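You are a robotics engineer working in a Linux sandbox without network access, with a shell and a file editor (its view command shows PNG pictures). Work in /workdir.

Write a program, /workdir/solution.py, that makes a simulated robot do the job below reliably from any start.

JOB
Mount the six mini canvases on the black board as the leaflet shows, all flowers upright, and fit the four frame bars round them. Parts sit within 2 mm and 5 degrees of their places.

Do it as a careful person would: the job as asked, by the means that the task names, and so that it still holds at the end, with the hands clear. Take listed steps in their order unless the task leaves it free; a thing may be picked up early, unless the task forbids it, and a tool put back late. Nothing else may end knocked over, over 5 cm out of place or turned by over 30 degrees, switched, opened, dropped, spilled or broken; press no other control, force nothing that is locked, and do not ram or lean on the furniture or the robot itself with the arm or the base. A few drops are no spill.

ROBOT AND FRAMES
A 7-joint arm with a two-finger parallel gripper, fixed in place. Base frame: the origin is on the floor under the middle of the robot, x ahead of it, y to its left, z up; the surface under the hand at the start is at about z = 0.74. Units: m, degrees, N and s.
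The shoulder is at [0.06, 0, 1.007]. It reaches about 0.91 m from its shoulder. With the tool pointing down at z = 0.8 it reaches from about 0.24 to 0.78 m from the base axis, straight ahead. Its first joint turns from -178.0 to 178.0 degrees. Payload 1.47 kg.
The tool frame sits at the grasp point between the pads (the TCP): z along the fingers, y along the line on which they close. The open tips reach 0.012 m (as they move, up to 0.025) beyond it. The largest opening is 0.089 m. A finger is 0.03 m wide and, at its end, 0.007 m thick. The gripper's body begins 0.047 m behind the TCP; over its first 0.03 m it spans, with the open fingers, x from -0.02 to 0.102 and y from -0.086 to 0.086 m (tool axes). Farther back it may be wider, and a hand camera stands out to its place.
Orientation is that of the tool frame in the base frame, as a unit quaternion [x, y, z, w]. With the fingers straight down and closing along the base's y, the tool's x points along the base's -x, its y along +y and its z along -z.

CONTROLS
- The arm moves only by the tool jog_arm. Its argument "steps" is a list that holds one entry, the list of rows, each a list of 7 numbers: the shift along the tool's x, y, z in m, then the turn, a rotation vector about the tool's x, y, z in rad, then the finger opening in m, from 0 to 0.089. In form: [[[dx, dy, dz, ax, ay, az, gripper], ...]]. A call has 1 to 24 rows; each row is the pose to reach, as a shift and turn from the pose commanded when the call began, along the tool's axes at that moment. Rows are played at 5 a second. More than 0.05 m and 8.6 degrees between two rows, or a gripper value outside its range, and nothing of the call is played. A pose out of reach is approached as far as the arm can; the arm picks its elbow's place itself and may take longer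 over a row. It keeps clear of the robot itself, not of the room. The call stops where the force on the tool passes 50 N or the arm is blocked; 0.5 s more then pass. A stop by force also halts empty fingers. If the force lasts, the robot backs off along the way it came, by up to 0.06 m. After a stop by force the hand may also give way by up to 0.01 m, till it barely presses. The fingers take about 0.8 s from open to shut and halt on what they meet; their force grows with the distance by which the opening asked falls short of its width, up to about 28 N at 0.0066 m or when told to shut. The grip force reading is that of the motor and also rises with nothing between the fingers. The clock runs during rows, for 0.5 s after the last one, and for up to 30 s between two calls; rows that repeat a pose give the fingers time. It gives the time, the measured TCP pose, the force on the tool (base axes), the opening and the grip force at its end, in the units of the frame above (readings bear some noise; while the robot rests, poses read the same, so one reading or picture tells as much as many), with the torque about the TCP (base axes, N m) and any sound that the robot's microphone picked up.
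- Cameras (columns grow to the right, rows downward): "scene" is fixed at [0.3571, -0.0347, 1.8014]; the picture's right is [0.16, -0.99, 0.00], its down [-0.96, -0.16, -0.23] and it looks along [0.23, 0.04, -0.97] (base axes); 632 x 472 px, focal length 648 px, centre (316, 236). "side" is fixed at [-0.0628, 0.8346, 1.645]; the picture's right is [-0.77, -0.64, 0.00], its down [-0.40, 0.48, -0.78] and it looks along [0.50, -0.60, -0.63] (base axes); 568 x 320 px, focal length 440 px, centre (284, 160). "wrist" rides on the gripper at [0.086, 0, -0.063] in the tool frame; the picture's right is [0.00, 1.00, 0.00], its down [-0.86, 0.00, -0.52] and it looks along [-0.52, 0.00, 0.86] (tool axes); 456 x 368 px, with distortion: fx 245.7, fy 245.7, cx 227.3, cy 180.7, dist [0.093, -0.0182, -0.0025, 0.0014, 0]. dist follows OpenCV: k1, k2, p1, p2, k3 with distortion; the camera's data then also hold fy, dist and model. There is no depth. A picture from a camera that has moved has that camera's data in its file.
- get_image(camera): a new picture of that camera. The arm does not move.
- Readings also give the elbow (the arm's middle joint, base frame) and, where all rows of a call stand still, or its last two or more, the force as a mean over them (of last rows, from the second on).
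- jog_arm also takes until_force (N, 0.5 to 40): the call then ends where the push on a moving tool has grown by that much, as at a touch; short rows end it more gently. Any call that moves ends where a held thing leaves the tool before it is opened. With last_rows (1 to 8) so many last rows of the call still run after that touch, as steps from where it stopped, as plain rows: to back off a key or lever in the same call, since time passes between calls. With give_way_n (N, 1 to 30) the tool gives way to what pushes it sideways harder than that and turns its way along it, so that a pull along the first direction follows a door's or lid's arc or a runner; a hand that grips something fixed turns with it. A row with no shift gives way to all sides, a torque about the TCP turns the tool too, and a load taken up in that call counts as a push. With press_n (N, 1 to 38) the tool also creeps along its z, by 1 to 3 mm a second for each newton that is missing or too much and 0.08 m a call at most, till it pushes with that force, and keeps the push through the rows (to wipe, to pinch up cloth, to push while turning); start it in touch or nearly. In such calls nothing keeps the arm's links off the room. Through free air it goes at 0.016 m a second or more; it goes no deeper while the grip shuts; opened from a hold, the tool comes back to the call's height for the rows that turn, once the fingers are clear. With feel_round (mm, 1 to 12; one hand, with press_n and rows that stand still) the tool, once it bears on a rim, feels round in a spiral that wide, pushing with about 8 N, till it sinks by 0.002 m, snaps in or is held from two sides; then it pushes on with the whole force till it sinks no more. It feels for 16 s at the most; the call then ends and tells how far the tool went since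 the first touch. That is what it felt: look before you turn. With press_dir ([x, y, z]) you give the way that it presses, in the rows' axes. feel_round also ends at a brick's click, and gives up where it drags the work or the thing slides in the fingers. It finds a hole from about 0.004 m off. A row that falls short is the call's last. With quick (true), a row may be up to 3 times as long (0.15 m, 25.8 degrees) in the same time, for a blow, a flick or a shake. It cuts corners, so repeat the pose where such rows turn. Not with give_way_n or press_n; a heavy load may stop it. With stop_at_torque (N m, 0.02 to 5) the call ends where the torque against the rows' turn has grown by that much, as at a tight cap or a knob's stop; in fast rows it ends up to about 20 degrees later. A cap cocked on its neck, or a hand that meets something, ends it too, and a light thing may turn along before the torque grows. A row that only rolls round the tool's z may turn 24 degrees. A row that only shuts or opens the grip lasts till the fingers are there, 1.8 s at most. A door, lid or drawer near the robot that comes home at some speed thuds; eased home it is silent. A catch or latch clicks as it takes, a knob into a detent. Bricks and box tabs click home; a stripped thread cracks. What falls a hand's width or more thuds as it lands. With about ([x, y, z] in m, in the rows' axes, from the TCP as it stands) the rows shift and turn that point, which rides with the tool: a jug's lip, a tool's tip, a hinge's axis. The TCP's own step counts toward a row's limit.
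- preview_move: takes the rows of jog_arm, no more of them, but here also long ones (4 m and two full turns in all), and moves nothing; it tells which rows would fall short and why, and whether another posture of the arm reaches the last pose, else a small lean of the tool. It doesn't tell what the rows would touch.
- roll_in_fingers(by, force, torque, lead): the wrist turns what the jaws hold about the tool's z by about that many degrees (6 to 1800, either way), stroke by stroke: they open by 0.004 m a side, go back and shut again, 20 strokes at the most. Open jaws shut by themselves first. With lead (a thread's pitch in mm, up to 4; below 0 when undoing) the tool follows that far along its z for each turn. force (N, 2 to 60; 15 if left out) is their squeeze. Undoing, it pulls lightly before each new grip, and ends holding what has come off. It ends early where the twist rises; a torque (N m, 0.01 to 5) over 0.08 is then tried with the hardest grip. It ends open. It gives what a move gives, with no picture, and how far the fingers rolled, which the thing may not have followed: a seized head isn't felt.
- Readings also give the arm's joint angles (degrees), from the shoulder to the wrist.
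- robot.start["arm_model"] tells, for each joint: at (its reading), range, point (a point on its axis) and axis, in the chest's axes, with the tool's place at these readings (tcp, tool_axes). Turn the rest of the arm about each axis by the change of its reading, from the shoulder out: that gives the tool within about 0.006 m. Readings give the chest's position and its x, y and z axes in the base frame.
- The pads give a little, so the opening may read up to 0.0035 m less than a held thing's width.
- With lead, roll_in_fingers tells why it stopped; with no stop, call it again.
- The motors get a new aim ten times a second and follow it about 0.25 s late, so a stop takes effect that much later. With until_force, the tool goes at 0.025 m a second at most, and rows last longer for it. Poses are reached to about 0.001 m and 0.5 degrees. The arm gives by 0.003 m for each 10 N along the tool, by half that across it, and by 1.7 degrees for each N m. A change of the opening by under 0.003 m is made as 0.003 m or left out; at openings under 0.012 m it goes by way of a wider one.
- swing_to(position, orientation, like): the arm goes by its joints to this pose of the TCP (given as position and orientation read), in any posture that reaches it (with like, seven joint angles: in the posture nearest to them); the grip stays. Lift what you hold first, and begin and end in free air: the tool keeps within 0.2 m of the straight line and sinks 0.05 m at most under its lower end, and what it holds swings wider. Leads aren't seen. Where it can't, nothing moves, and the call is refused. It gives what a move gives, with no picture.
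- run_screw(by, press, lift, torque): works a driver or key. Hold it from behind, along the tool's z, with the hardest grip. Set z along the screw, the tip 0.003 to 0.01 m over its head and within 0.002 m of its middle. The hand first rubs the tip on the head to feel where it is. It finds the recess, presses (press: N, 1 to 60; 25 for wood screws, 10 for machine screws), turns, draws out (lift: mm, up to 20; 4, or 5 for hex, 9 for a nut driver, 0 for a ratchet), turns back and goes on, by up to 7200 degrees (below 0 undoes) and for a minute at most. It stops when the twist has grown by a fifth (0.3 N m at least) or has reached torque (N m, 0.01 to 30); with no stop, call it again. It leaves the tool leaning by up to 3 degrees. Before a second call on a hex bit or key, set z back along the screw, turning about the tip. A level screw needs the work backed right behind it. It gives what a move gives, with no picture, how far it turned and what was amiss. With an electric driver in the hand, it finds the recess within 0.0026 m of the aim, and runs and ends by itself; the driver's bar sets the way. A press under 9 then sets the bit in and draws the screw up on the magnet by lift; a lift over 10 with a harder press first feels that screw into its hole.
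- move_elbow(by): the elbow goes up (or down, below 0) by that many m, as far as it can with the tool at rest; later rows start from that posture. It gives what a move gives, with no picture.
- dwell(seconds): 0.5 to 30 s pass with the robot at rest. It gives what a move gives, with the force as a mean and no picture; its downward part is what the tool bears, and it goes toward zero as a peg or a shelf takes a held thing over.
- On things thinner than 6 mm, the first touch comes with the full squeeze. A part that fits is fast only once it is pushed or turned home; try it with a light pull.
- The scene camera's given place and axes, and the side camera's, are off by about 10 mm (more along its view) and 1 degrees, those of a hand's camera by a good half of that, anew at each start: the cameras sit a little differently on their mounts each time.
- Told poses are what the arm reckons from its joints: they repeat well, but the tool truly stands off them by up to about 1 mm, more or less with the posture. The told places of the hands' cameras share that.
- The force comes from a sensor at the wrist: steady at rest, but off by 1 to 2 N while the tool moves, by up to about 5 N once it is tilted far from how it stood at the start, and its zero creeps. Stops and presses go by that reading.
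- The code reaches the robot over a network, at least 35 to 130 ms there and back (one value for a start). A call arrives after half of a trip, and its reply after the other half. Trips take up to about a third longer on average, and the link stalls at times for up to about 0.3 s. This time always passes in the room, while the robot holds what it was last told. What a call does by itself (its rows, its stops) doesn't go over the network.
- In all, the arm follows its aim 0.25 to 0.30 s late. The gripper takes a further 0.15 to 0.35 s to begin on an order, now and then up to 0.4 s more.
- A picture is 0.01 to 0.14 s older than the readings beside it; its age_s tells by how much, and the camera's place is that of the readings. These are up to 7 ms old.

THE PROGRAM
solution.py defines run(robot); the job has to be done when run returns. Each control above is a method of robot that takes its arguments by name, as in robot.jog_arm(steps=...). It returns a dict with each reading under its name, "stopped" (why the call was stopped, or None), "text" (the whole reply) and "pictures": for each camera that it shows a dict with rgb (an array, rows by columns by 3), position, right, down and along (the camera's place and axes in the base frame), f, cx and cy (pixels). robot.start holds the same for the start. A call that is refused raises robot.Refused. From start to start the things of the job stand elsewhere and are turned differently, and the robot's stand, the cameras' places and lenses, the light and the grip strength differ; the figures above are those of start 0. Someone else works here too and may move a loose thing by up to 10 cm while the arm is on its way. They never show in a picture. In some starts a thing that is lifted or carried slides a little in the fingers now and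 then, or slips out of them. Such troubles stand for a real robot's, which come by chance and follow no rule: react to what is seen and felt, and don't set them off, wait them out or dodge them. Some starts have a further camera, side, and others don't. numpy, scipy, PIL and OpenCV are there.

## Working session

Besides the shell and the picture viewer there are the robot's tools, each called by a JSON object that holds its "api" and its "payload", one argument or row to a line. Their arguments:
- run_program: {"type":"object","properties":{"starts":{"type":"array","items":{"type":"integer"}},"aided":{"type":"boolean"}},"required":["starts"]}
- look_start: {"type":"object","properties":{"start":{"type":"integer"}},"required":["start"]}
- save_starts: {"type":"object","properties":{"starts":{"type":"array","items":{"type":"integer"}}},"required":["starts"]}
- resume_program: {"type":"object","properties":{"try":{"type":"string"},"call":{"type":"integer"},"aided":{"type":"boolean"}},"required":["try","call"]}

Start 0 reads:
clock: 0.0
position: [0.4574, -0.0767, 0.9896]
orientation: [-0.001, 1.0, -0.001, 0.001]
force: [0.0, 0.0, 0.0]
wrist_torque: [0.0, 0.0, 0.0]
gripper_width: 0.0888
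grasp_force: 0.2
joint angles: [-98.0, -50.5, 65.4, 123.6, 44.7, 85.1, 131.3]
elbow: [0.137, 0.2028, 1.2099]
chest position: [0.0001, -0.0002, 1.0069]
chest axes: [[1.0, 0.0004, 0.0], [-0.0004, 1.0, 0.0], [0.0, 0.0, 1.0]]
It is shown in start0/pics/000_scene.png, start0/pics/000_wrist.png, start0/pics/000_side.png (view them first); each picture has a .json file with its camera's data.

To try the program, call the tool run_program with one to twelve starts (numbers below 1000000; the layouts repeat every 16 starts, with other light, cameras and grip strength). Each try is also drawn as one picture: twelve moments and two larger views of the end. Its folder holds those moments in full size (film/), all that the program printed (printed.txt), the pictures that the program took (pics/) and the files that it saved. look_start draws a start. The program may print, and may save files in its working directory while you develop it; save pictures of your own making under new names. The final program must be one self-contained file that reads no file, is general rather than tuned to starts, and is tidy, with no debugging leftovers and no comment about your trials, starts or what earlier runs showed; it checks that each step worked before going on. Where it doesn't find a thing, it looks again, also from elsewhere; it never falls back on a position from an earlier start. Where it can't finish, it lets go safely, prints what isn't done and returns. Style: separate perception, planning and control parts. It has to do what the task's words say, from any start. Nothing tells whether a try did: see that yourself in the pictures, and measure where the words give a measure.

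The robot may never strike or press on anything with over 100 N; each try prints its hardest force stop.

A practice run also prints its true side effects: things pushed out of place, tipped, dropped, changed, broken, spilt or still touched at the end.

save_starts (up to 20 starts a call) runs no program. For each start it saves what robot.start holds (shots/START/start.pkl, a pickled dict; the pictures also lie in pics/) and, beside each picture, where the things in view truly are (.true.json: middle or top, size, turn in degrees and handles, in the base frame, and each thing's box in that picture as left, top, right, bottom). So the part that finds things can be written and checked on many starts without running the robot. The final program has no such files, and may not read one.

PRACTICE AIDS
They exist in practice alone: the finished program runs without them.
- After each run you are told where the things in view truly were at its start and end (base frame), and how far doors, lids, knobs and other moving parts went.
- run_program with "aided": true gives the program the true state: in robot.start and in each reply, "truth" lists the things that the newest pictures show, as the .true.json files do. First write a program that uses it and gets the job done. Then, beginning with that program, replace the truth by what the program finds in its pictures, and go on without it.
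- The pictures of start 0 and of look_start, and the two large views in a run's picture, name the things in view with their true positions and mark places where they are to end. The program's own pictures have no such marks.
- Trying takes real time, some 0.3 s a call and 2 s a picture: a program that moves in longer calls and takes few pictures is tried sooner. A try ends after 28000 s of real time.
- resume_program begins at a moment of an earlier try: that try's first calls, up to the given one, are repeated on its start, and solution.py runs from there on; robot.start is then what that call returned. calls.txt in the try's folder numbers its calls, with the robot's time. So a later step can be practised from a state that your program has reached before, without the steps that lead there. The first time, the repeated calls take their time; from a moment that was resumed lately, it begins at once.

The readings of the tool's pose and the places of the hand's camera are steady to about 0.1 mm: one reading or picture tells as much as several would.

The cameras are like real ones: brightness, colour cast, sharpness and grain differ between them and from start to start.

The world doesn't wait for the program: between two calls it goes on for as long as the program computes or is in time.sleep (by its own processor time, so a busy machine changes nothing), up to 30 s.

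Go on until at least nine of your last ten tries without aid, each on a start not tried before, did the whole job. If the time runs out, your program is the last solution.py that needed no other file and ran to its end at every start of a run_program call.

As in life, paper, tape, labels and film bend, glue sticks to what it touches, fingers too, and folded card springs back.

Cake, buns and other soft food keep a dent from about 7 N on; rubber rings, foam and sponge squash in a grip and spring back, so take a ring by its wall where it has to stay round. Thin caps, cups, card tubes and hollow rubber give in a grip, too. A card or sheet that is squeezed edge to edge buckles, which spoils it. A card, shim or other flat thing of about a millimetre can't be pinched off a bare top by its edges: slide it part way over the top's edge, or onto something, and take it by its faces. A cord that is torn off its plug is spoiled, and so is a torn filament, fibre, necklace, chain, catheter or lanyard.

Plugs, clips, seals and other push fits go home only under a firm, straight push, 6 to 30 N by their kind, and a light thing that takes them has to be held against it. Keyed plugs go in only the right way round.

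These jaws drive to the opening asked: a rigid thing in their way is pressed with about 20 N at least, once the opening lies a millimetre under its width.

```bash
cd /workdir; ls -laR . | head -60; cat start0/pics/*.json; nproc; free -g; python3 -V
```

```text
.:
total 16
drwxr-xr-x  4 agent agent 4096 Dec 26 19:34 .
drwxr-xr-x 22 root  root  4096 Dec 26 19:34 ..
drwxr-xr-x  2 agent agent 4096 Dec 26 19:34 pics
drwxr-xr-x  3 agent agent 4096 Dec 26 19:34 start0

./pics:
total 8
drwxr-xr-x 2 agent agent 4096 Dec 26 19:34 .
drwxr-xr-x 4 agent agent 4096 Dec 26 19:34 ..

./start0:
total 12
drwxr-xr-x 3 agent agent 4096 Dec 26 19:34 .
drwxr-xr-x 4 agent agent 4096 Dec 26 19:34 ..
drwxr-xr-x 2 agent agent 4096 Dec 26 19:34 pics

./start0/pics:
total 1084
drwxr-xr-x 2 agent agent   4096 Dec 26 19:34 .
drwxr-xr-x 3 agent agent   4096 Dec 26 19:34 ..
-rw-r--r-- 1 agent agent    197 Jan  1  1970 000_scene.json
-rw-r--r-- 1 agent agent 509193 Jan  1  1970 000_scene.png
-rw-r--r-- 1 agent agent    198 Jan  1  1970 000_side.json
-rw-r--r-- 1 agent agent 331488 Jan  1  1970 000_side.png
-rw-r--r-- 1 agent agent    275 Jan  1  1970 000_wrist.json
-rw-r--r-- 1 agent agent 245393 Jan  1  1970 000_wrist.png
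{"position": [0.3571, -0.0347, 1.8014], "right": [0.1606, -0.987, 0.0], "down": [-0.9603, -0.1563, -0.2309], "along": [0.2279, 0.0371, -0.973], "f": 648.4, "cx": 316.0, "cy": 236.0, "age_s": 0.044}{"position": [-0.0628, 0.8346, 1.645], "right": [-0.7652, -0.6437, 0.0], "down": [-0.4028, 0.4788, -0.7801], "along": [0.5022, -0.597, -0.6257], "f": 439.6, "cx": 284.0, "cy": 160.0, "age_s": 0.036}{"position": [0.3708, -0.0763, 1.0528], "right": [-0.0009, 1.0, -0.0002], "down": [0.8551, 0.0009, 0.5184], "along": [0.5184, 0.0003, -0.8551], "f": 245.7, "cx": 227.3, "cy": 180.7, "fy": 245.7, "dist": [0.093, -0.0182, -0.0025, 0.0014, 0], "model": "radial", "age_s": 0.037}2
               total        used        free      shared  buff/cache   available
Mem:               3           0           3           0           0           3
Swap:              0           0           0
Python 3.13.15
```

View /workdir/start0/pics/000_scene.png

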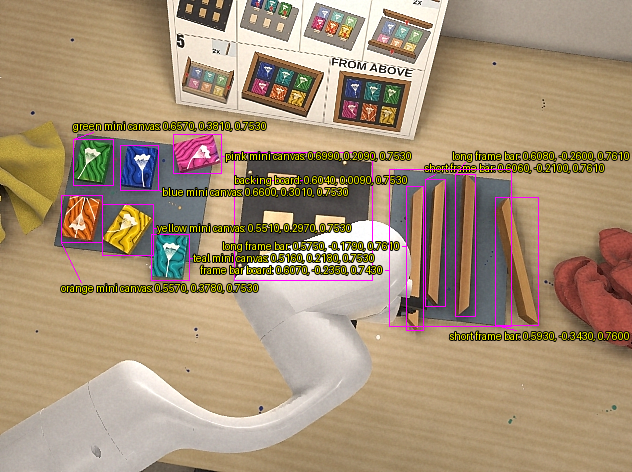

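View /workdir/start0/pics/000_wrist.png

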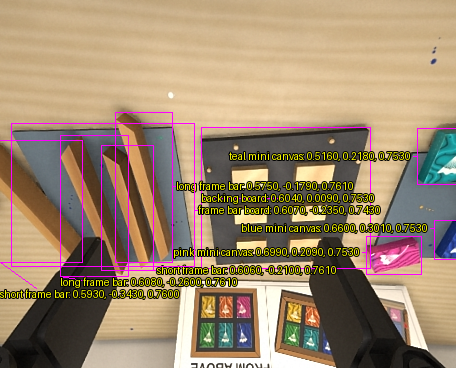

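View /workdir/start0/pics/000_side.png

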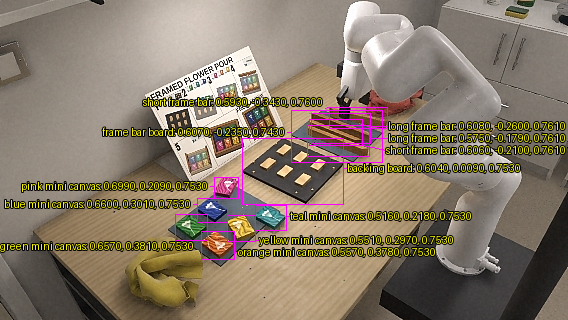

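{"api": "save_starts", "payload": {
  "starts": [0,1,2,3,4,5,6,7,8,9,10,11,12,13,14,15]
}}

```text
shots/0: start.pkl, pics/000_scene.true.json, pics/000_wrist.true.json, pics/000_side.true.json
shots/1: start.pkl, pics/000_scene.true.json, pics/000_wrist.true.json, pics/000_side.true.json
shots/2: start.pkl, pics/000_scene.true.json, pics/000_wrist.true.json, pics/000_side.true.json
shots/3: start.pkl, pics/000_scene.true.json, pics/000_wrist.true.json, pics/000_side.true.json
shots/4: start.pkl, pics/000_scene.true.json, pics/000_wrist.true.json, pics/000_side.true.json
shots/5: start.pkl, pics/000_scene.true.json, pics/000_wrist.true.json, pics/000_side.true.json
shots/6: start.pkl, pics/000_scene.true.json, pics/000_wrist.true.json, pics/000_side.true.json
shots/7: start.pkl, pics/000_scene.true.json, pics/000_wrist.true.json, pics/000_side.true.json
shots/8: start.pkl, pics/000_scene.true.json, pics/000_wrist.true.json, pics/000_side.true.json
shots/9: start.pkl, pics/000_scene.true.json, pics/000_wrist.true.json, pics/000_side.true.json
shots/10: start.pkl, pics/000_scene.true.json, pics/000_wrist.true.json, pics/000_side.true.json
shots/11: start.pkl, pics/000_scene.true.json, pics/000_wrist.true.json, pics/000_side.true.json
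shots/12: start.pkl, pics/000_scene.true.json, pics/000_wrist.true.json, pics/000_side.true.json
shots/13: start.pkl, pics/000_scene.true.json, pics/000_wrist.true.json, pics/000_side.true.json
shots/14: start.pkl, pics/000_scene.true.json, pics/000_wrist.true.json, pics/000_side.true.json
shots/15: start.pkl, pics/000_scene.true.json, pics/000_wrist.true.json, pics/000_side.true.json
```

```bash
cd /workdir; ls -R shots/0; cat shots/0/pics/000_scene.true.json; echo; cat shots/0/pics/000_side.true.json; python3 -c "
import pickle
d=pickle.load(open('shots/0/start.pkl','rb'))
for k,v in d.items():
    if k=='pictures':
        for c,p in v.items(): print(c,{a:(b.shape if hasattr(b,'shape') and a=='rgb' else b) for a,b in p.items()})
    else: print(k,v)
"; pip list 2>/dev/null
```

```text
shots/0:
pics
start.pkl

shots/0/pics:
000_scene.json
000_scene.png
000_scene.true.json
000_side.json
000_side.png
000_side.true.json
000_wrist.json
000_wrist.png
000_wrist.true.json
{"time_s": 0.0, "things": [{"name": "backing board", "centre": [0.604, 0.009, 0.753], "size": [0.238, 0.212, 0.027], "yaw": -176.0, "tilt": 0, "foot_top_z": [0.74, 0.767], "box": [234, 152, 372, 280]}, {"name": "blue mini canvas", "centre": [0.66, 0.301, 0.753], "size": [0.05, 0.07, 0.014], "yaw": -88.0, "tilt": 0, "foot_top_z": [0.746, 0.76], "box": [120, 145, 158, 190]}, {"name": "teal mini canvas", "centre": [0.516, 0.218, 0.753], "size": [0.05, 0.07, 0.014], "yaw": -87.0, "tilt": 0, "foot_top_z": [0.746, 0.76], "box": [151, 234, 189, 280]}, {"name": "green mini canvas", "centre": [0.657, 0.381, 0.753], "size": [0.05, 0.07, 0.014], "yaw": -90.0, "tilt": 0, "foot_top_z": [0.746, 0.76], "box": [73, 139, 113, 185]}, {"name": "yellow mini canvas", "centre": [0.551, 0.297, 0.753], "size": [0.05, 0.07, 0.014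], "yaw": -112.0, "tilt": 0, "foot_top_z": [0.746, 0.76], "box": [102, 204, 153, 255]}, {"name": "orange mini canvas", "centre": [0.557, 0.378, 0.753], "size": [0.05, 0.07, 0.014], "yaw": 90.0, "tilt": 0, "foot_top_z": [0.746, 0.76], "box": [61, 195, 102, 242]}, {"name": "pink mini canvas", "centre": [0.699, 0.209, 0.753], "size": [0.05, 0.07, 0.014], "yaw": -156.0, "tilt": 0, "foot_top_z": [0.746, 0.76], "box": [173, 134, 221, 173]}, {"name": "long frame bar", "centre": [0.575, -0.179, 0.761], "size": [0.237, 0.016, 0.03], "yaw": -176.0, "tilt": 0, "foot_top_z": [0.746, 0.776], "box": [406, 186, 423, 330]}, {"name": "short frame bar", "centre": [0.606, -0.21, 0.761], "size": [0.211, 0.016, 0.03], "yaw": -177.0, "tilt": 0, "foot_top_z": [0.746, 0.776], "box": [425, 179, 445, 306]}, {"name": "long frame bar", "centre": [0.608, -0.26, 0.761], "size": [0.237, 0.016, 0.03], "yaw": 3.0, "tilt": 0, "foot_top_z": [0.746, 0.776], "box": [455, 174, 475, 316]}, {"name": "short frame bar", "centre": [0.593, -0.343, 0.76], "size": [0.211, 0.016, 0.03], "yaw": -161.0, "tilt": 8, "foot_top_z": [0.74, 0.78], "box": [495, 197, 538, 325]}, {"name": "frame bar board", "centre": [0.607, -0.235, 0.743], "size": [0.2, 0.25, 0.006], "yaw": -87.0, "tilt": 0, "foot_top_z": [0.74, 0.746], "box": [389, 169, 511, 326]}]}
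{"time_s": 0.0, "things": [{"name": "backing board", "centre": [0.604, 0.009, 0.753], "size": [0.238, 0.212, 0.027], "yaw": -176.0, "tilt": 0, "foot_top_z": [0.74, 0.767], "box": [242, 138, 343, 204]}, {"name": "blue mini canvas", "centre": [0.66, 0.301, 0.753], "size": [0.05, 0.07, 0.014], "yaw": -88.0, "tilt": 0, "foot_top_z": [0.746, 0.76], "box": [197, 198, 227, 222]}, {"name": "teal mini canvas", "centre": [0.516, 0.218, 0.753], "size": [0.05, 0.07, 0.014], "yaw": -87.0, "tilt": 0, "foot_top_z": [0.746, 0.76], "box": [255, 205, 286, 230]}, {"name": "green mini canvas", "centre": [0.657, 0.381, 0.753], "size": [0.05, 0.07, 0.014], "yaw": -90.0, "tilt": 0, "foot_top_z": [0.746, 0.76], "box": [175, 214, 207, 240]}, {"name": "yellow mini canvas", "centre": [0.551, 0.297, 0.753], "size": [0.05, 0.07, 0.014], "yaw": -112.0, "tilt": 0, "foot_top_z": [0.746, 0.76], "box": [227, 215, 255, 241]}, {"name": "orange mini canvas", "centre": [0.557, 0.378, 0.753], "size": [0.05, 0.07, 0.014], "yaw": 90.0, "tilt": 0, "foot_top_z": [0.746, 0.76], "box": [201, 231, 234, 259]}, {"name": "pink mini canvas", "centre": [0.699, 0.209, 0.753], "size": [0.05, 0.07, 0.014], "yaw": -156.0, "tilt": 0, "foot_top_z": [0.746, 0.76], "box": [214, 177, 238, 198]}, {"name": "long frame bar", "centre": [0.575, -0.179, 0.761], "size": [0.237, 0.016, 0.03], "yaw": -176.0, "tilt": 0, "foot_top_z": [0.746, 0.776], "box": [307, 125, 369, 156]}, {"name": "short frame bar", "centre": [0.606, -0.21, 0.761], "size": [0.211, 0.016, 0.03], "yaw": -177.0, "tilt": 0, "foot_top_z": [0.746, 0.776], "box": [309, 119, 362, 145]}, {"name": "long frame bar", "centre": [0.608, -0.26, 0.761], "size": [0.237, 0.016, 0.03], "yaw": 3.0, "tilt": 0, "foot_top_z": [0.746, 0.776], "box": [311, 113, 370, 143]}, {"name": "short frame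 bar", "centre": [0.593, -0.343, 0.76], "size": [0.211, 0.016, 0.03], "yaw": -161.0, "tilt": 8, "foot_top_z": [0.74, 0.78], "box": [329, 107, 387, 128]}, {"name": "frame bar board", "centre": [0.607, -0.235, 0.743], "size": [0.2, 0.25, 0.006], "yaw": -87.0, "tilt": 0, "foot_top_z": [0.74, 0.746], "box": [291, 110, 382, 162]}]}stopped None
text clock: 0.0
position: [0.4574, -0.0767, 0.9896]
orientation: [-0.001, 1.0, -0.001, 0.001]
force: [0.0, 0.0, 0.0]
wrist_torque: [0.0, 0.0, 0.0]
gripper_width: 0.0888
grasp_force: 0.2
joint angles: [-98.0, -50.5, 65.4, 123.6, 44.7, 85.1, 131.3]
elbow: [0.137, 0.2028, 1.2099]
chest position: [0.0001, -0.0002, 1.0069]
chest axes: [[1.0, 0.0004, 0.0], [-0.0004, 1.0, 0.0], [0.0, 0.0, 1.0]]
clock 0.0
position [0.4574, -0.0767, 0.9896]
orientation [-0.001, 1.0, -0.001, 0.001]
force [0.0, 0.0, 0.0]
wrist_torque [0.0, 0.0, 0.0]
gripper_width 0.0888
grasp_force 0.2
joint angles [-98.0, -50.5, 65.4, 123.6, 44.7, 85.1, 131.3]
elbow [0.137, 0.2028, 1.2099]
chest position [0.0001, -0.0002, 1.0069]
chest axes [[1.0, 0.0004, 0.0], [-0.0004, 1.0, 0.0], [0.0, 0.0, 1.0]]
scene {'position': array([ 0.3571, -0.0347,  1.8014]), 'right': array([ 0.1606, -0.987 ,  0.    ]), 'down': array([-0.9603, -0.1563, -0.2309]), 'along': array([ 0.2279,  0.0371, -0.973 ]), 'f': 648.4, 'cx': 316.0, 'cy': 236.0, 'age_s': 0.044, 'rgb': (472, 632, 3)}
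wrist {'position': array([ 0.3708, -0.0763,  1.0528]), 'right': array([-9.e-04,  1.e+00, -2.e-04]), 'down': array([0.8551, 0.0009, 0.5184]), 'along': array([ 5.184e-01,  3.000e-04, -8.551e-01]), 'f': 245.7, 'cx': 227.3, 'cy': 180.7, 'fy': 245.7, 'dist': array([ 0.093 , -0.0182, -0.0025,  0.0014,  0.    ]), 'model': 'radial', 'age_s': 0.037, 'rgb': (368, 456, 3)}
side {'position': array([-0.0628,  0.8346,  1.645 ]), 'right': array([-0.7652, -0.6437,  0.    ]), 'down': array([-0.4028,  0.4788, -0.7801]), 'along': array([ 0.5022, -0.597 , -0.6257]), 'f': 439.6, 'cx': 284.0, 'cy': 160.0, 'age_s': 0.036, 'rgb': (320, 568, 3)}
arm_model {'at': [-98.0, -50.48, 65.36, 123.61, 44.73, 85.07, 131.32], 'range': [[-175.0, 175.0], [-116.0, 118.0], [-175.0, 175.0], [-3.0, 181.0], [-175.0, 175.0], [-95.0, 178.0], [-175.0, 175.0]], 'point': [[0.06, 0.0, 0.0], [0.06, 0.0, 0.0], [0.0914, 0.2238, 0.1865], [0.1368, 0.2034, 0.2033], [0.4066, -0.0199, 0.2293], [0.4066, -0.0199, 0.2293], [0.457, -0.0769, 0.1324]], 'axis': [[0.0, 0.0, 1.0], [0.9903, -0.1391, 0.0], [0.1073, 0.7639, 0.6364], [0.4934, 0.5148, -0.7011], [0.6594, -0.747, -0.0844], [0.7497, 0.6618, 0.0002], [0.0011, -0.0009, -1.0]], 'slides': [False, False, False, False, False, False, False], 'tcp': [0.4571, -0.0771, -0.0174], 'tool_axes': [[-1.0, -0.0019, -0.0011], [-0.0019, 1.0, -0.0009], [0.0011, -0.0009, -1.0]]}
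```

```bash
cd /workdir; mkdir -p view; python3 -c "
import pickle, numpy as np, cv2
for cam in ['scene','wrist','side']:
  for g in range(2):
    ims=[]
    for s in range(g*8,g*8+8):
        d=pickle.load(open(f'shots/{s}/start.pkl','rb'))
        im=d['pictures'][cam]['rgb'][:,:,::-1].copy()
        print(s,cam,im.shape,d['pictures'][cam]['position'],d['pictures'][cam]['f'], d['position'] if cam=='wrist' else '')
        im=cv2.resize(im,(632,472) if cam!='side' else (632,356))
        cv2.putText(im,str(s),(5,30),0,1,(0,0,255),2)
        ims.append(im)
    ims.append(ims[0]*0)
    cv2.imwrite(f'view/{cam}{g}.png',np.vstack([np.hstack(ims[i*3:i*3+3]) for i in range(3)]))
"; python3 -c "import numba" ; python3 -c "import matplotlib"; python3 -c "import cv2,scipy,numpy;print(cv2.__version__,scipy.__version__,numpy.__version__)"
```

```text
0 scene (472, 632, 3) [ 0.3571 -0.0347  1.8014] 648.4 
1 scene (472, 632, 3) [ 0.3854 -0.042   1.7602] 625.7 
2 scene (472, 632, 3) [ 0.3592 -0.0621  1.7687] 604.8 
3 scene (472, 632, 3) [ 0.2216 -0.0031  1.7847] 648.4 
4 scene (472, 632, 3) [0.344  0.0891 1.7822] 585.7 
5 scene (472, 632, 3) [ 0.3266 -0.1894  1.7661] 570.0 
6 scene (472, 632, 3) [0.4205 0.0598 1.8012] 546.8 
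7 scene (472, 632, 3) [0.4857 0.0342 1.7828] 610.8 
8 scene (472, 632, 3) [ 0.553  -0.1133  1.8029] 547.3 
9 scene (472, 632, 3) [0.2782 0.2405 1.7398] 556.0 
10 scene (472, 632, 3) [ 0.3297 -0.0954  1.762 ] 648.4 
11 scene (472, 632, 3) [0.3604 0.2729 1.748 ] 581.9 
12 scene (472, 632, 3) [0.1087 0.1268 2.0707] 648.4 
13 scene (472, 632, 3) [0.3625 0.0758 1.7813] 648.4 
14 scene (472, 632, 3) [ 0.1782 -0.1248  2.0562] 648.4 
15 scene (472, 632, 3) [0.2554 0.1842 1.7614] 615.7 
0 wrist (368, 456, 3) [ 0.3708 -0.0763  1.0528] 245.7 [0.4574, -0.0767, 0.9896]
1 wrist (368, 456, 3) [0.332  0.1974 1.1062] 245.7 [0.418, 0.1984, 1.0429]
2 wrist (368, 456, 3) [0.2138 0.3082 1.0779] 245.7 [0.299, 0.308, 1.0146]
3 wrist (368, 456, 3) [0.3334 0.3295 1.1169] 245.7 [0.4199, 0.3297, 1.0533]
4 wrist (368, 456, 3) [0.308  0.1007 1.1553] 245.7 [0.3938, 0.1005, 1.0923]
5 wrist (368, 456, 3) [0.3188 0.2237 1.1121] 245.7 [0.4044, 0.2236, 1.0484]
6 wrist (368, 456, 3) [ 0.2408 -0.3315  1.0493] 245.7 [0.3266, -0.3321, 0.9858]
7 wrist (368, 456, 3) [ 0.3739 -0.0555  1.1196] 245.7 [0.4595, -0.0551, 1.0561]
8 wrist (368, 456, 3) [0.2982 0.3712 1.12  ] 245.7 [0.3841, 0.3708, 1.0567]
9 wrist (368, 456, 3) [ 0.3924 -0.1824  1.0767] 245.7 [0.4792, -0.1821, 1.0134]
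10 wrist (368, 456, 3) [0.2701 0.1535 1.0905] 245.7 [0.3568, 0.1537, 1.0274]
11 wrist (368, 456, 3) [ 0.3643 -0.1075  1.1212] 245.7 [0.4507, -0.1069, 1.0582]
12 wrist (368, 456, 3) [ 0.3206 -0.0264  1.1345] 245.7 [0.4066, -0.0269, 1.0713]
13 wrist (368, 456, 3) [ 0.335  -0.3243  1.0926] 245.7 [0.4246, -0.3238, 1.0308]
14 wrist (368, 456, 3) [0.2798 0.3683 1.1213] 245.7 [0.3655, 0.3685, 1.058]
15 wrist (368, 456, 3) [ 0.3044 -0.0292  1.1131] 245.7 [0.3902, -0.03, 1.0493]
0 side (320, 568, 3) [-0.0628  0.8346  1.645 ] 439.6 
1 side (320, 568, 3) [ 0.1676 -0.6826  1.8175] 439.6 
2 side (320, 568, 3) [-0.0848 -0.7714  2.1873] 439.6 
3 side (320, 568, 3) [-0.0699 -1.0108  2.1313] 439.6 
4 side (320, 568, 3) [ 0.2714 -0.5373  1.5337] 359.5 
5 side (320, 568, 3) [-0.1568 -0.9333  2.0726] 439.6 
6 side (320, 568, 3) [0.0902 0.5834 1.3532] 428.9 
7 side (320, 568, 3) [0.2777 0.6283 1.4796] 349.8 
8 side (320, 568, 3) [ 0.2286 -0.6104  1.4598] 388.3 
9 side (320, 568, 3) [-0.2773  1.1036  1.881 ] 439.6 
10 side (320, 568, 3) [ 0.2106 -0.7789  1.7736] 439.6 
11 side (320, 568, 3) [0.0017 0.8566 1.6085] 439.6 
12 side (320, 568, 3) [0.2726 0.4777 1.6049] 351.6 
13 side (320, 568, 3) [0.0246 0.9196 1.5679] 439.6 
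14 side (320, 568, 3) [ 0.2251 -0.7271  1.7261] 439.6 
15 side (320, 568, 3) [0.0863 0.752  1.8258] 439.6 
4.12.0 1.16.1 2.3.5Traceback (most recent call last):
  File "<string>", line 1, in <module>
    import numba
ModuleNotFoundError: No module named 'numba'
Traceback (most recent call last):
  File "<string>", line 1, in <module>
    import matplotlib
ModuleNotFoundError: No module named 'matplotlib'
```

View /workdir/view/scene0.png

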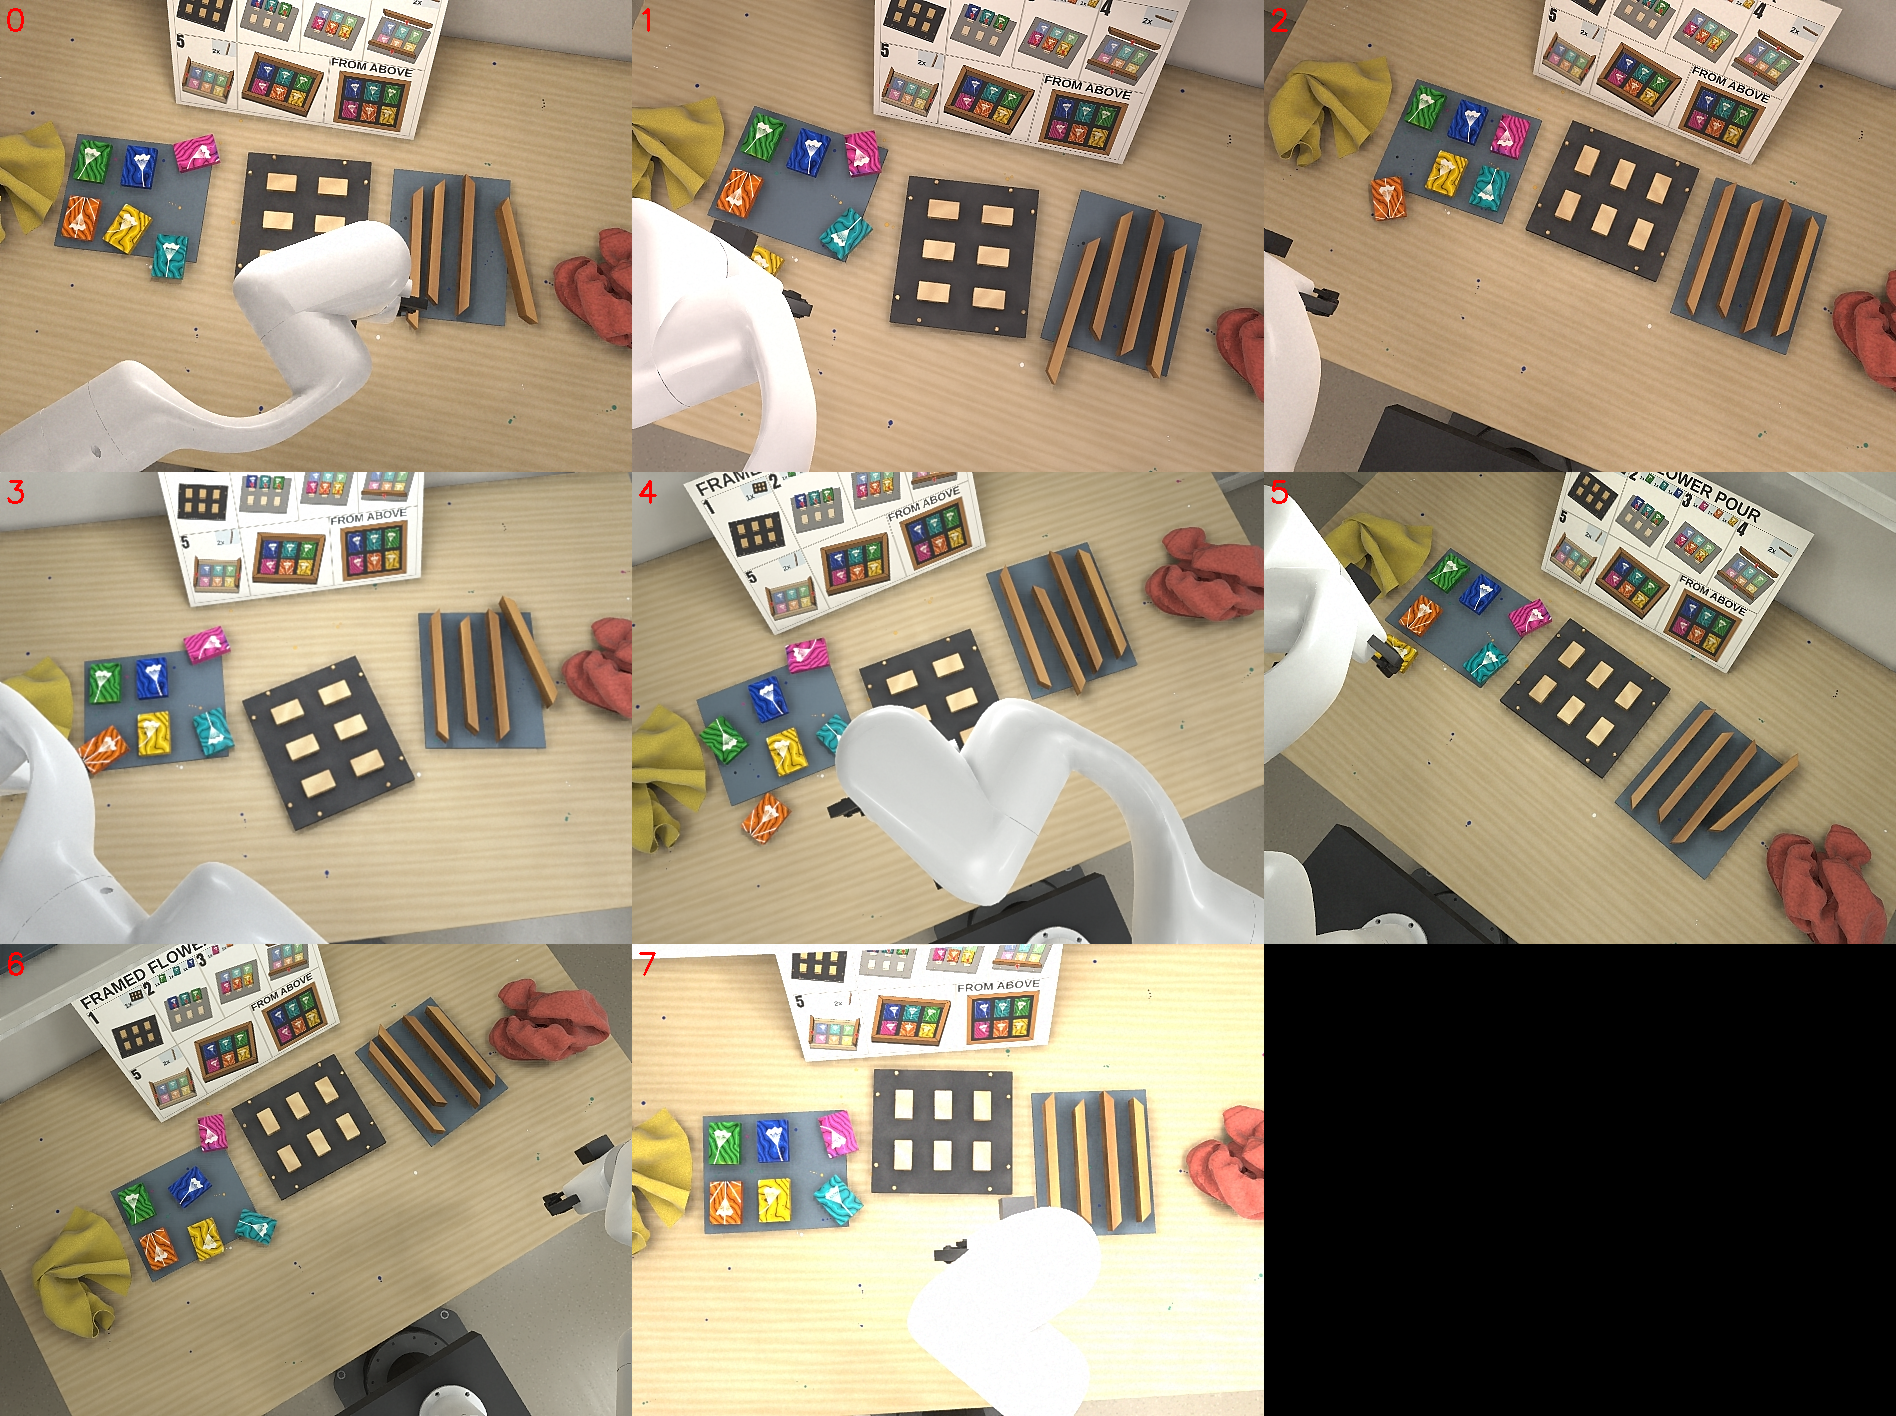

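View /workdir/view/scene1.png

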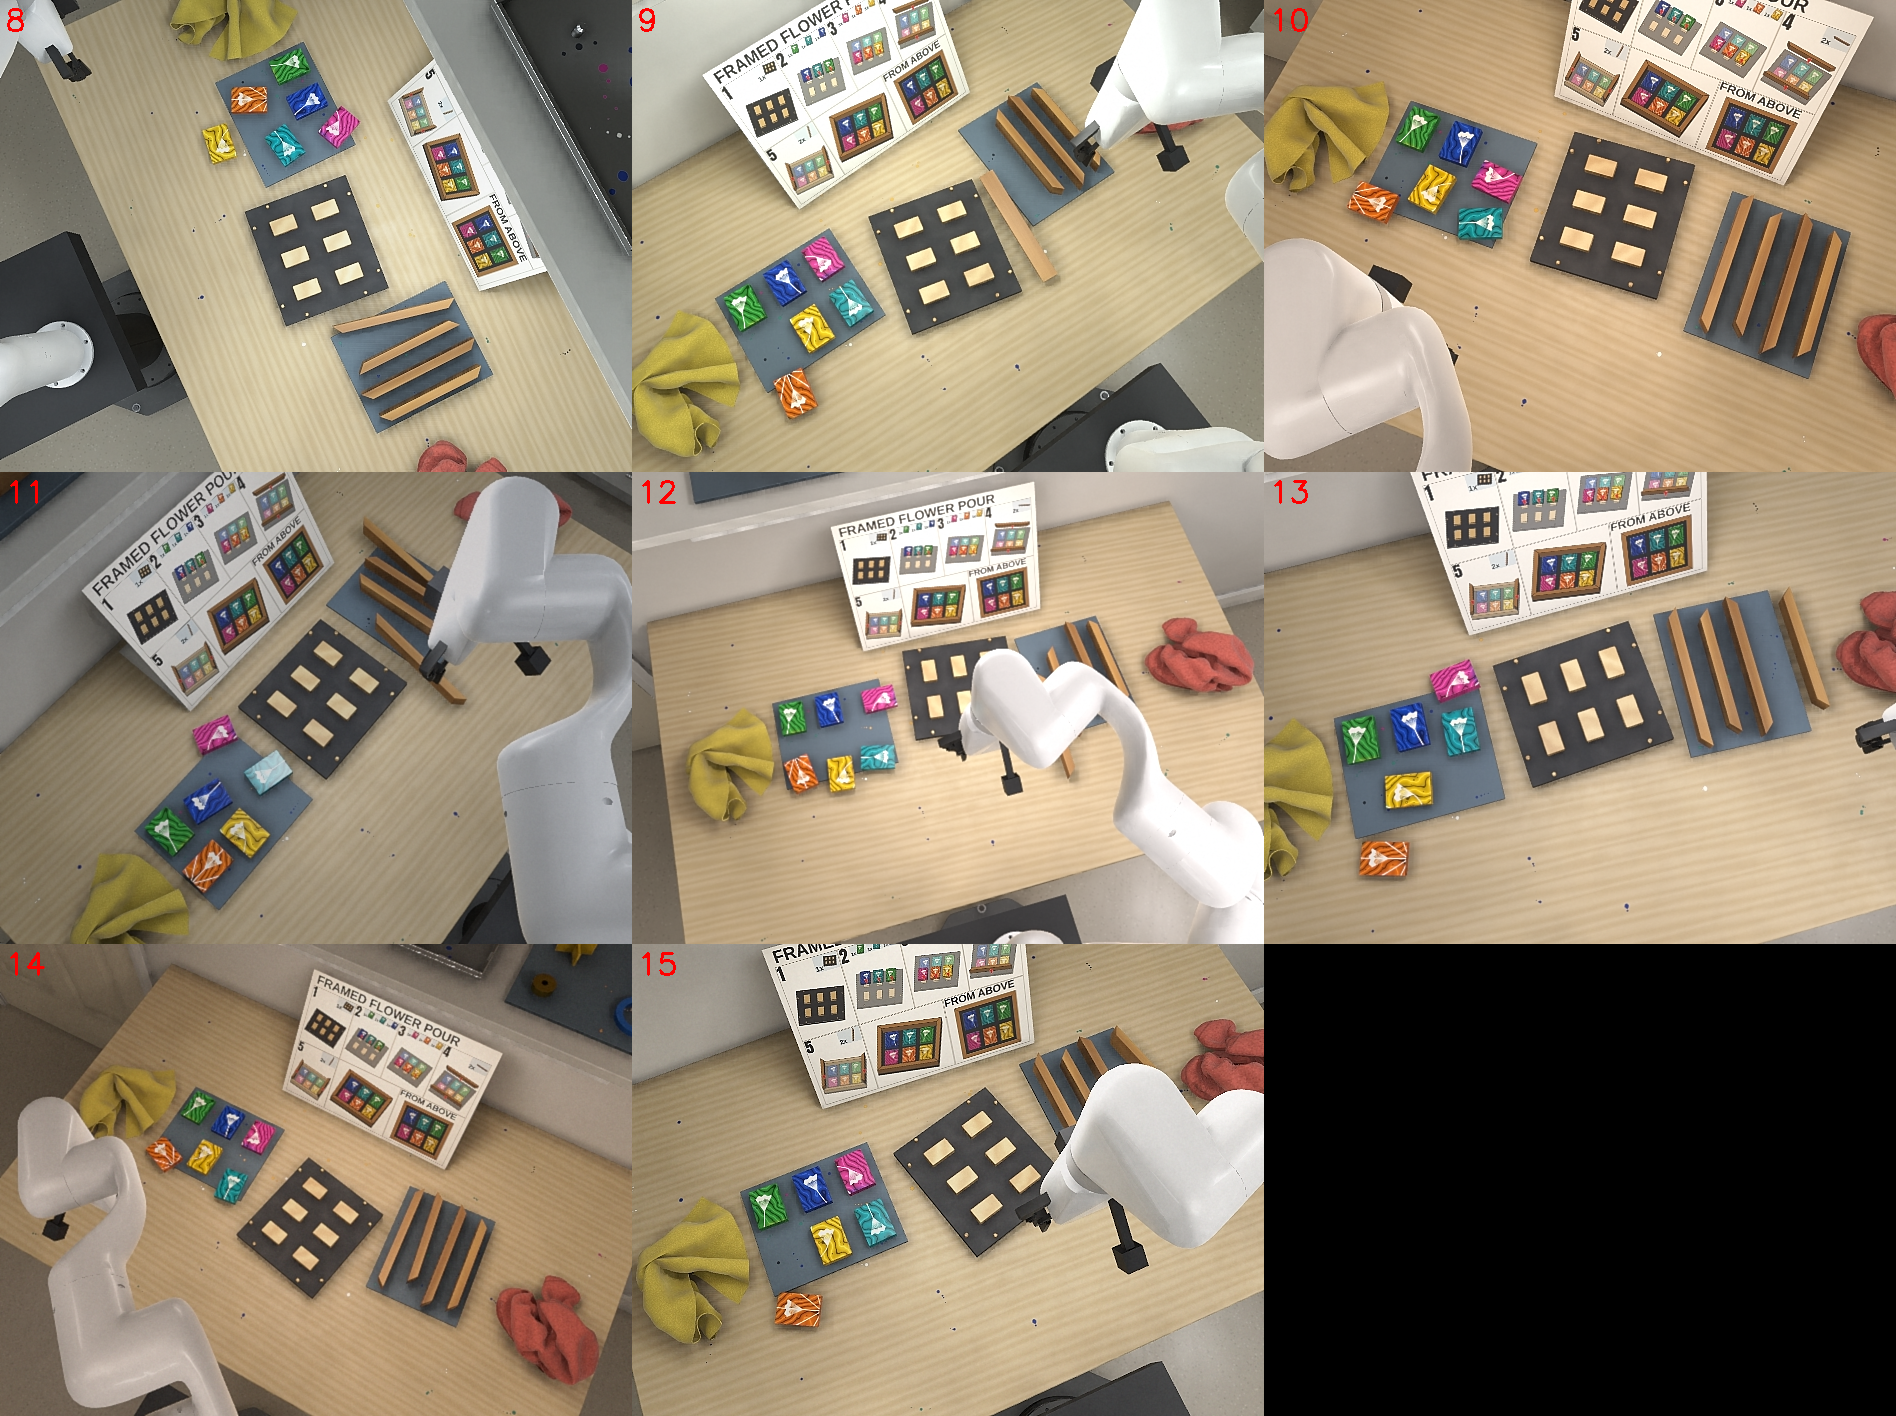

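```bash
cd /workdir; python3 -c "
import json
for s in range(16):
    print('---',s)
    seen={}
    for cam in ['scene','side','wrist']:
        for t in json.load(open(f'shots/{s}/pics/000_{cam}.true.json'))['things']:
            seen[(t['name'],tuple(t['centre']))]=t
    for t in seen.values():
        if t['name']=='frame bar board': continue
        print(t['name'][:11].ljust(11),*t['centre'][:2],t['yaw'],*((t['tilt'],t['foot_top_z']) if t['tilt'] or t['foot_top_z'][0]<0.745 else ()), {k:v for k,v in t.items() if k not in ('name','centre','size','yaw','tilt','foot_top_z','box')} or '',end=' | ')
    print()
"
```

```text
--- 0
backing boa 0.604 0.009 -176.0 0 [0.74, 0.767]  | blue mini c 0.66 0.301 -88.0  | teal mini c 0.516 0.218 -87.0  | green mini  0.657 0.381 -90.0  | yellow mini 0.551 0.297 -112.0  | orange mini 0.557 0.378 90.0  | pink mini c 0.699 0.209 -156.0  | long frame  0.575 -0.179 -176.0  | short frame 0.606 -0.21 -177.0  | long frame  0.608 -0.26 3.0  | short frame 0.593 -0.343 -161.0 8 [0.74, 0.78]  | 
--- 1
backing boa 0.578 -0.009 -170.0 0 [0.74, 0.767]  | blue mini c 0.669 0.285 -93.0  | teal mini c 0.557 0.183 63.0  | green mini  0.673 0.365 -95.0  | yellow mini 0.462 0.299 -103.0 0 [0.74, 0.754]  | orange mini 0.573 0.37 85.0  | pink mini c 0.692 0.199 116.0  | long frame  0.541 -0.189 177.0  | short frame 0.61 -0.233 179.0  | long frame  0.609 -0.283 -1.0  | short frame 0.58 -0.327 -179.0  | mini canvas 0.62 0.288 -93.0 0 [0.74, 0.746]  | 
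--- 2
backing boa 0.619 -0.007 -91.0 0 [0.74, 0.767]  | blue mini c 0.657 0.28 -88.0  | teal mini c 0.559 0.197 94.0  | green mini  0.654 0.36 -90.0  | yellow mini 0.557 0.277 -88.0  | orange mini 0.481 0.353 -60.0 5 [0.74, 0.762]  | pink mini c 0.659 0.2 94.0  | long frame  0.597 -0.186 -179.0  | short frame 0.597 -0.236 -179.0  | long frame  0.598 -0.286 1.0  | short frame 0.599 -0.336 1.0  | mini canvas 0.607 0.279 -88.0 0 [0.74, 0.746]  | Traceback (most recent call last):
  File "<string>", line 11, in <module>
    print(t['name'][:11].ljust(11),*t['centre'][:2],t['yaw'],*((t['tilt'],t['foot_top_z']) if t['tilt'] or t['foot_top_z'][0]<0.745 else ()), {k:v for k,v in t.items() if k not in ('name','centre','size','yaw','tilt','foot_top_z','box')} or '',end=' | ')
                                                    ~^^^^^^^
KeyError: 'yaw'
```

{"api": "look_start", "payload": {
  "start": 9
}}

```text
clock: 0.0
position: [0.4792, -0.1821, 1.0134]
orientation: [-0.001, 1.0, 0.0, 0.0]
force: [0.0, 0.0, 0.0]
wrist_torque: [0.0, 0.0, 0.0]
gripper_width: 0.0888
grasp_force: 0.1
joint angles: [-25.1, -3.9, 1.6, 113.6, 0.1, 70.2, 156.3]
elbow: [0.09, -0.0119, 1.3029]
chest position: [-0.0, -0.0001, 1.0071]
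chest axes: [[1.0, 0.0004, 0.0], [-0.0004, 1.0, 0.0], [0.0, 0.0, 1.0]]
pictures: runs/002_start9/pics/000_scene.png, runs/002_start9/pics/000_wrist.png, runs/002_start9/pics/000_side.png
```

```bash
cd /workdir; python3 -c "
import json
for s in range(3,16):
    print('---',s)
    seen={}
    for cam in ['scene','side','wrist']:
        for t in json.load(open(f'shots/{s}/pics/000_{cam}.true.json'))['things']:
            seen[(t['name'],tuple(t.get('centre',[0])))]=t
    for t in seen.values():
        if t['name'] in ('frame bar board','mini canvas board'): continue
        if 'yaw' not in t: print(t,end=' | '); continue
        print(t['name'][:5],*t['centre'][:2],t['yaw'],*((t['tilt'],t['foot_top_z']) if t['name'][:4]!='back' and (t['tilt'] or t['foot_top_z'][0]<0.745) else ()), {k:v for k,v in t.items() if k not in ('name','centre','size','yaw','tilt','foot_top_z','box')} or '',end='| ')
    print()
"
```

```text
--- 3
backi 0.513 -0.045 17.0 | blue  0.655 0.24 -90.0 | teal  0.547 0.141 106.0 | green 0.655 0.32 -92.0 | yello 0.555 0.24 -90.0 | orang 0.537 0.325 -149.0 | pink  0.707 0.143 -163.0 8 [0.74, 0.764] | long  0.602 -0.246 173.0 | short 0.596 -0.296 173.0 | long  0.59 -0.346 -7.0 | short 0.628 -0.409 11.0 | {'name': 'yellow towel', 'centre': [0.585, 0.486, 0.762], 'corners': [[0.477, 0.493, 0.783], [0.576, 0.376, 0.763], [0.725, 0.424, 0.743], [0.6, 0.557, 0.76]], 'top_z': 0.803, 'own_corners': [[0.529, 0.53, 0.741], [0.491, 0.446, 0.768], [0.517, 0.419, 0.741], [0.725, 0.424, 0.743]], 'lies_open': 0.28, 'box': [255, 139, 370, 251]} | 
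--- 4
backi 0.526 0.022 -1.0 | blue  0.655 0.29 -90.0 | teal  0.543 0.197 114.0 | green 0.616 0.384 112.0 | yello 0.555 0.29 -90.0 | orang 0.463 0.361 -150.0 0 [0.74, 0.754] | pink  0.704 0.2 -9.0 | long  0.605 -0.172 176.0 | short 0.563 -0.224 -1.0 | long  0.599 -0.272 -4.0 | short 0.596 -0.322 -4.0 | 
--- 5
backi 0.608 0.002 -92.0 | blue  0.655 0.29 -90.0 | teal  0.548 0.19 -100.0 | green 0.655 0.37 -92.0 | yello 0.464 0.344 -175.0 0 [0.74, 0.754] | orang 0.551 0.353 -89.0 | pink  0.672 0.18 -115.0 | long  0.6 -0.191 175.0 | short 0.595 -0.24 175.0 | long  0.591 -0.29 -5.0 | short 0.629 -0.347 -16.0 | 
--- 6
backi 0.678 -0.053 -91.0 | blue  0.689 0.21 -171.0 | teal  0.555 0.136 130.0 8 [0.74, 0.765] | green 0.712 0.315 -95.0 | yello 0.583 0.231 82.0 | orang 0.612 0.32 85.0 | pink  0.762 0.119 70.0 6 [0.74, 0.762] | long  0.643 -0.254 -173.0 | short 0.675 -0.287 -173.0 | long  0.655 -0.353 7.0 | short 0.661 -0.403 7.0 | {'name': 'red painting t-shirt', 'centre': [0.606, -0.578, 0.775], 'corners': [[0.521, -0.63, 0.799], [0.604, -0.675, 0.771], [0.729, -0.561, 0.745], [0.636, -0.464, 0.743]], 'top_z': 0.843, 'own_corners': [[0.547, -0.603, 0.741], [0.597, -0.556, 0.741], [0.712, -0.589, 0.741], [0.631, -0.618, 0.741]], 'lies_open': 0.17, 'neck': [0.622, -0.6, 0.817], 'box': [-1, 240, 157, 339]} | 
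--- 7
backi 0.658 0.004 86.0 | blue  0.655 0.29 -90.0 | teal  0.55 0.184 -51.0 | green 0.655 0.37 -92.0 | yello 0.555 0.29 -90.0 | orang 0.555 0.37 88.0 | pink  0.661 0.18 104.0 | long  0.594 -0.176 179.0 | short 0.593 -0.226 179.0 | long  0.592 -0.276 -1.0 | short 0.591 -0.326 -1.0 | 
--- 8
backi 0.59 -0.035 -96.0 | blue  0.705 0.24 -90.0 | teal  0.626 0.178 -170.0 | green 0.705 0.32 -92.0 | yello 0.511 0.24 173.0 0 [0.74, 0.754] | orang 0.602 0.293 65.0 | pink  0.739 0.164 113.0 | long  0.667 -0.215 -13.0 | short 0.665 -0.275 -180.0 | long  0.665 -0.325 0.0 | short 0.665 -0.375 0.0 | {'name': 'yellow towel', 'centre': [0.635, 0.486, 0.762], 'corners': [[0.527, 0.493, 0.783], [0.626, 0.376, 0.763], [0.775, 0.424, 0.743], [0.65, 0.557, 0.76]], 'top_z': 0.803, 'own_corners': [[0.579, 0.53, 0.741], [0.541, 0.446, 0.768], [0.567, 0.419, 0.741], [0.775, 0.424, 0.743]], 'lies_open': 0.28, 'box': [232, 185, 328, 275]} | 
--- 9
backi 0.54 0.071 -13.0 | blue  0.655 0.34 -90.0 | teal  0.555 0.26 92.0 | green 0.655 0.42 -92.0 | yello 0.555 0.34 -90.0 | orang 0.475 0.419 82.0 5 [0.74, 0.761] | pink  0.655 0.26 92.0 | long  0.508 -0.074 174.0 102 [0.74, 0.762] | short 0.615 -0.175 -180.0 | long  0.615 -0.225 0.0 | short 0.615 -0.275 0.0 | {'name': 'red painting t-shirt', 'centre': [0.556, -0.478, 0.775], 'corners': [[0.47, -0.53, 0.799], [0.554, -0.575, 0.771], [0.679, -0.461, 0.745], [0.586, -0.364, 0.743]], 'top_z': 0.843, 'own_corners': [[0.497, -0.503, 0.741], [0.547, -0.456, 0.741], [0.662, -0.489, 0.741], [0.581, -0.518, 0.741]], 'lies_open': 0.17, 'neck': [0.572, -0.5, 0.817], 'box': [-9, 110, 113, 227]} | 
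--- 10
backi 0.68 0.004 -177.0 | blue  0.705 0.29 -90.0 | teal  0.585 0.201 -158.0 | green 0.705 0.37 -92.0 | yello 0.613 0.301 83.0 | orang 0.558 0.384 179.0 | pink  0.662 0.205 -5.0 | long  0.659 -0.189 179.0 | short 0.658 -0.239 179.0 | long  0.657 -0.289 -1.0 | short 0.657 -0.339 -1.0 | 
--- 11
backi 0.615 -0.04 -90.0 | blue  0.641 0.241 -17.0 | teal  0.594 0.136 -14.0 | green 0.655 0.32 -92.0 | yello 0.555 0.24 -90.0 | orang 0.565 0.319 178.0 | pink  0.715 0.145 154.0 7 [0.74, 0.764] | long  0.523 -0.203 171.0 | short 0.613 -0.272 -178.0 | long  0.615 -0.322 2.0 | short 0.694 -0.367 172.0 | 
--- 12
backi 0.642 -0.051 -96.0 | blue  0.664 0.243 -91.0 | teal  0.531 0.165 168.0 | green 0.665 0.323 -93.0 | yello 0.516 0.247 84.0 | orang 0.538 0.327 100.0 | pink  0.659 0.132 -180.0 | long  0.5 -0.218 -1.0 | short 0.568 -0.257 179.0 | long  0.606 -0.328 2.0 | short 0.608 -0.378 2.0 | 
--- 13
backi 0.624 0.013 -86.0 | blue  0.655 0.29 -90.0 | teal  0.626 0.213 -92.0 | green 0.655 0.37 -92.0 | yello 0.556 0.312 -9.0 | orang 0.464 0.371 -16.0 0 [0.74, 0.754] | pink  0.712 0.204 -172.0 10 [0.74, 0.764] | long  0.615 -0.162 177.0 | short 0.612 -0.212 177.0 | long  0.61 -0.262 -3.0 | short 0.615 -0.359 178.0 0 [0.74, 0.77] | {'name': 'red painting t-shirt', 'centre': [0.556, -0.528, 0.775], 'corners': [[0.471, -0.58, 0.799], [0.554, -0.625, 0.771], [0.679, -0.511, 0.745], [0.586, -0.414, 0.743]], 'top_z': 0.843, 'own_corners': [[0.497, -0.553, 0.741], [0.547, -0.506, 0.741], [0.662, -0.539, 0.741], [0.581, -0.568, 0.741]], 'lies_open': 0.17, 'neck': [0.572, -0.55, 0.817], 'box': [-3, 130, 173, 238]} | 
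--- 14
backi 0.582 0.101 168.0 | blue  0.708 0.383 -90.0 | teal  0.577 0.296 -83.0 | green 0.708 0.463 -92.0 | yello 0.608 0.383 -90.0 | orang 0.572 0.467 -22.0 | pink  0.709 0.303 92.0 | long  0.646 -0.08 -177.0 | short 0.668 -0.129 7.0 | long  0.651 -0.18 3.0 | short 0.654 -0.23 3.0 | 
--- 15
backi 0.575 0.002 15.0 | blue  0.655 0.29 -90.0 | teal  0.555 0.21 92.0 | green 0.655 0.37 -92.0 | yello 0.555 0.29 -90.0 | orang 0.468 0.378 -27.0 5 [0.74, 0.76] | pink  0.655 0.21 92.0 | long  0.615 -0.175 -180.0 | short 0.615 -0.225 -180.0 | long  0.615 -0.275 0.0 | short 0.622 -0.355 -166.0 10 [0.74, 0.781] | 
```

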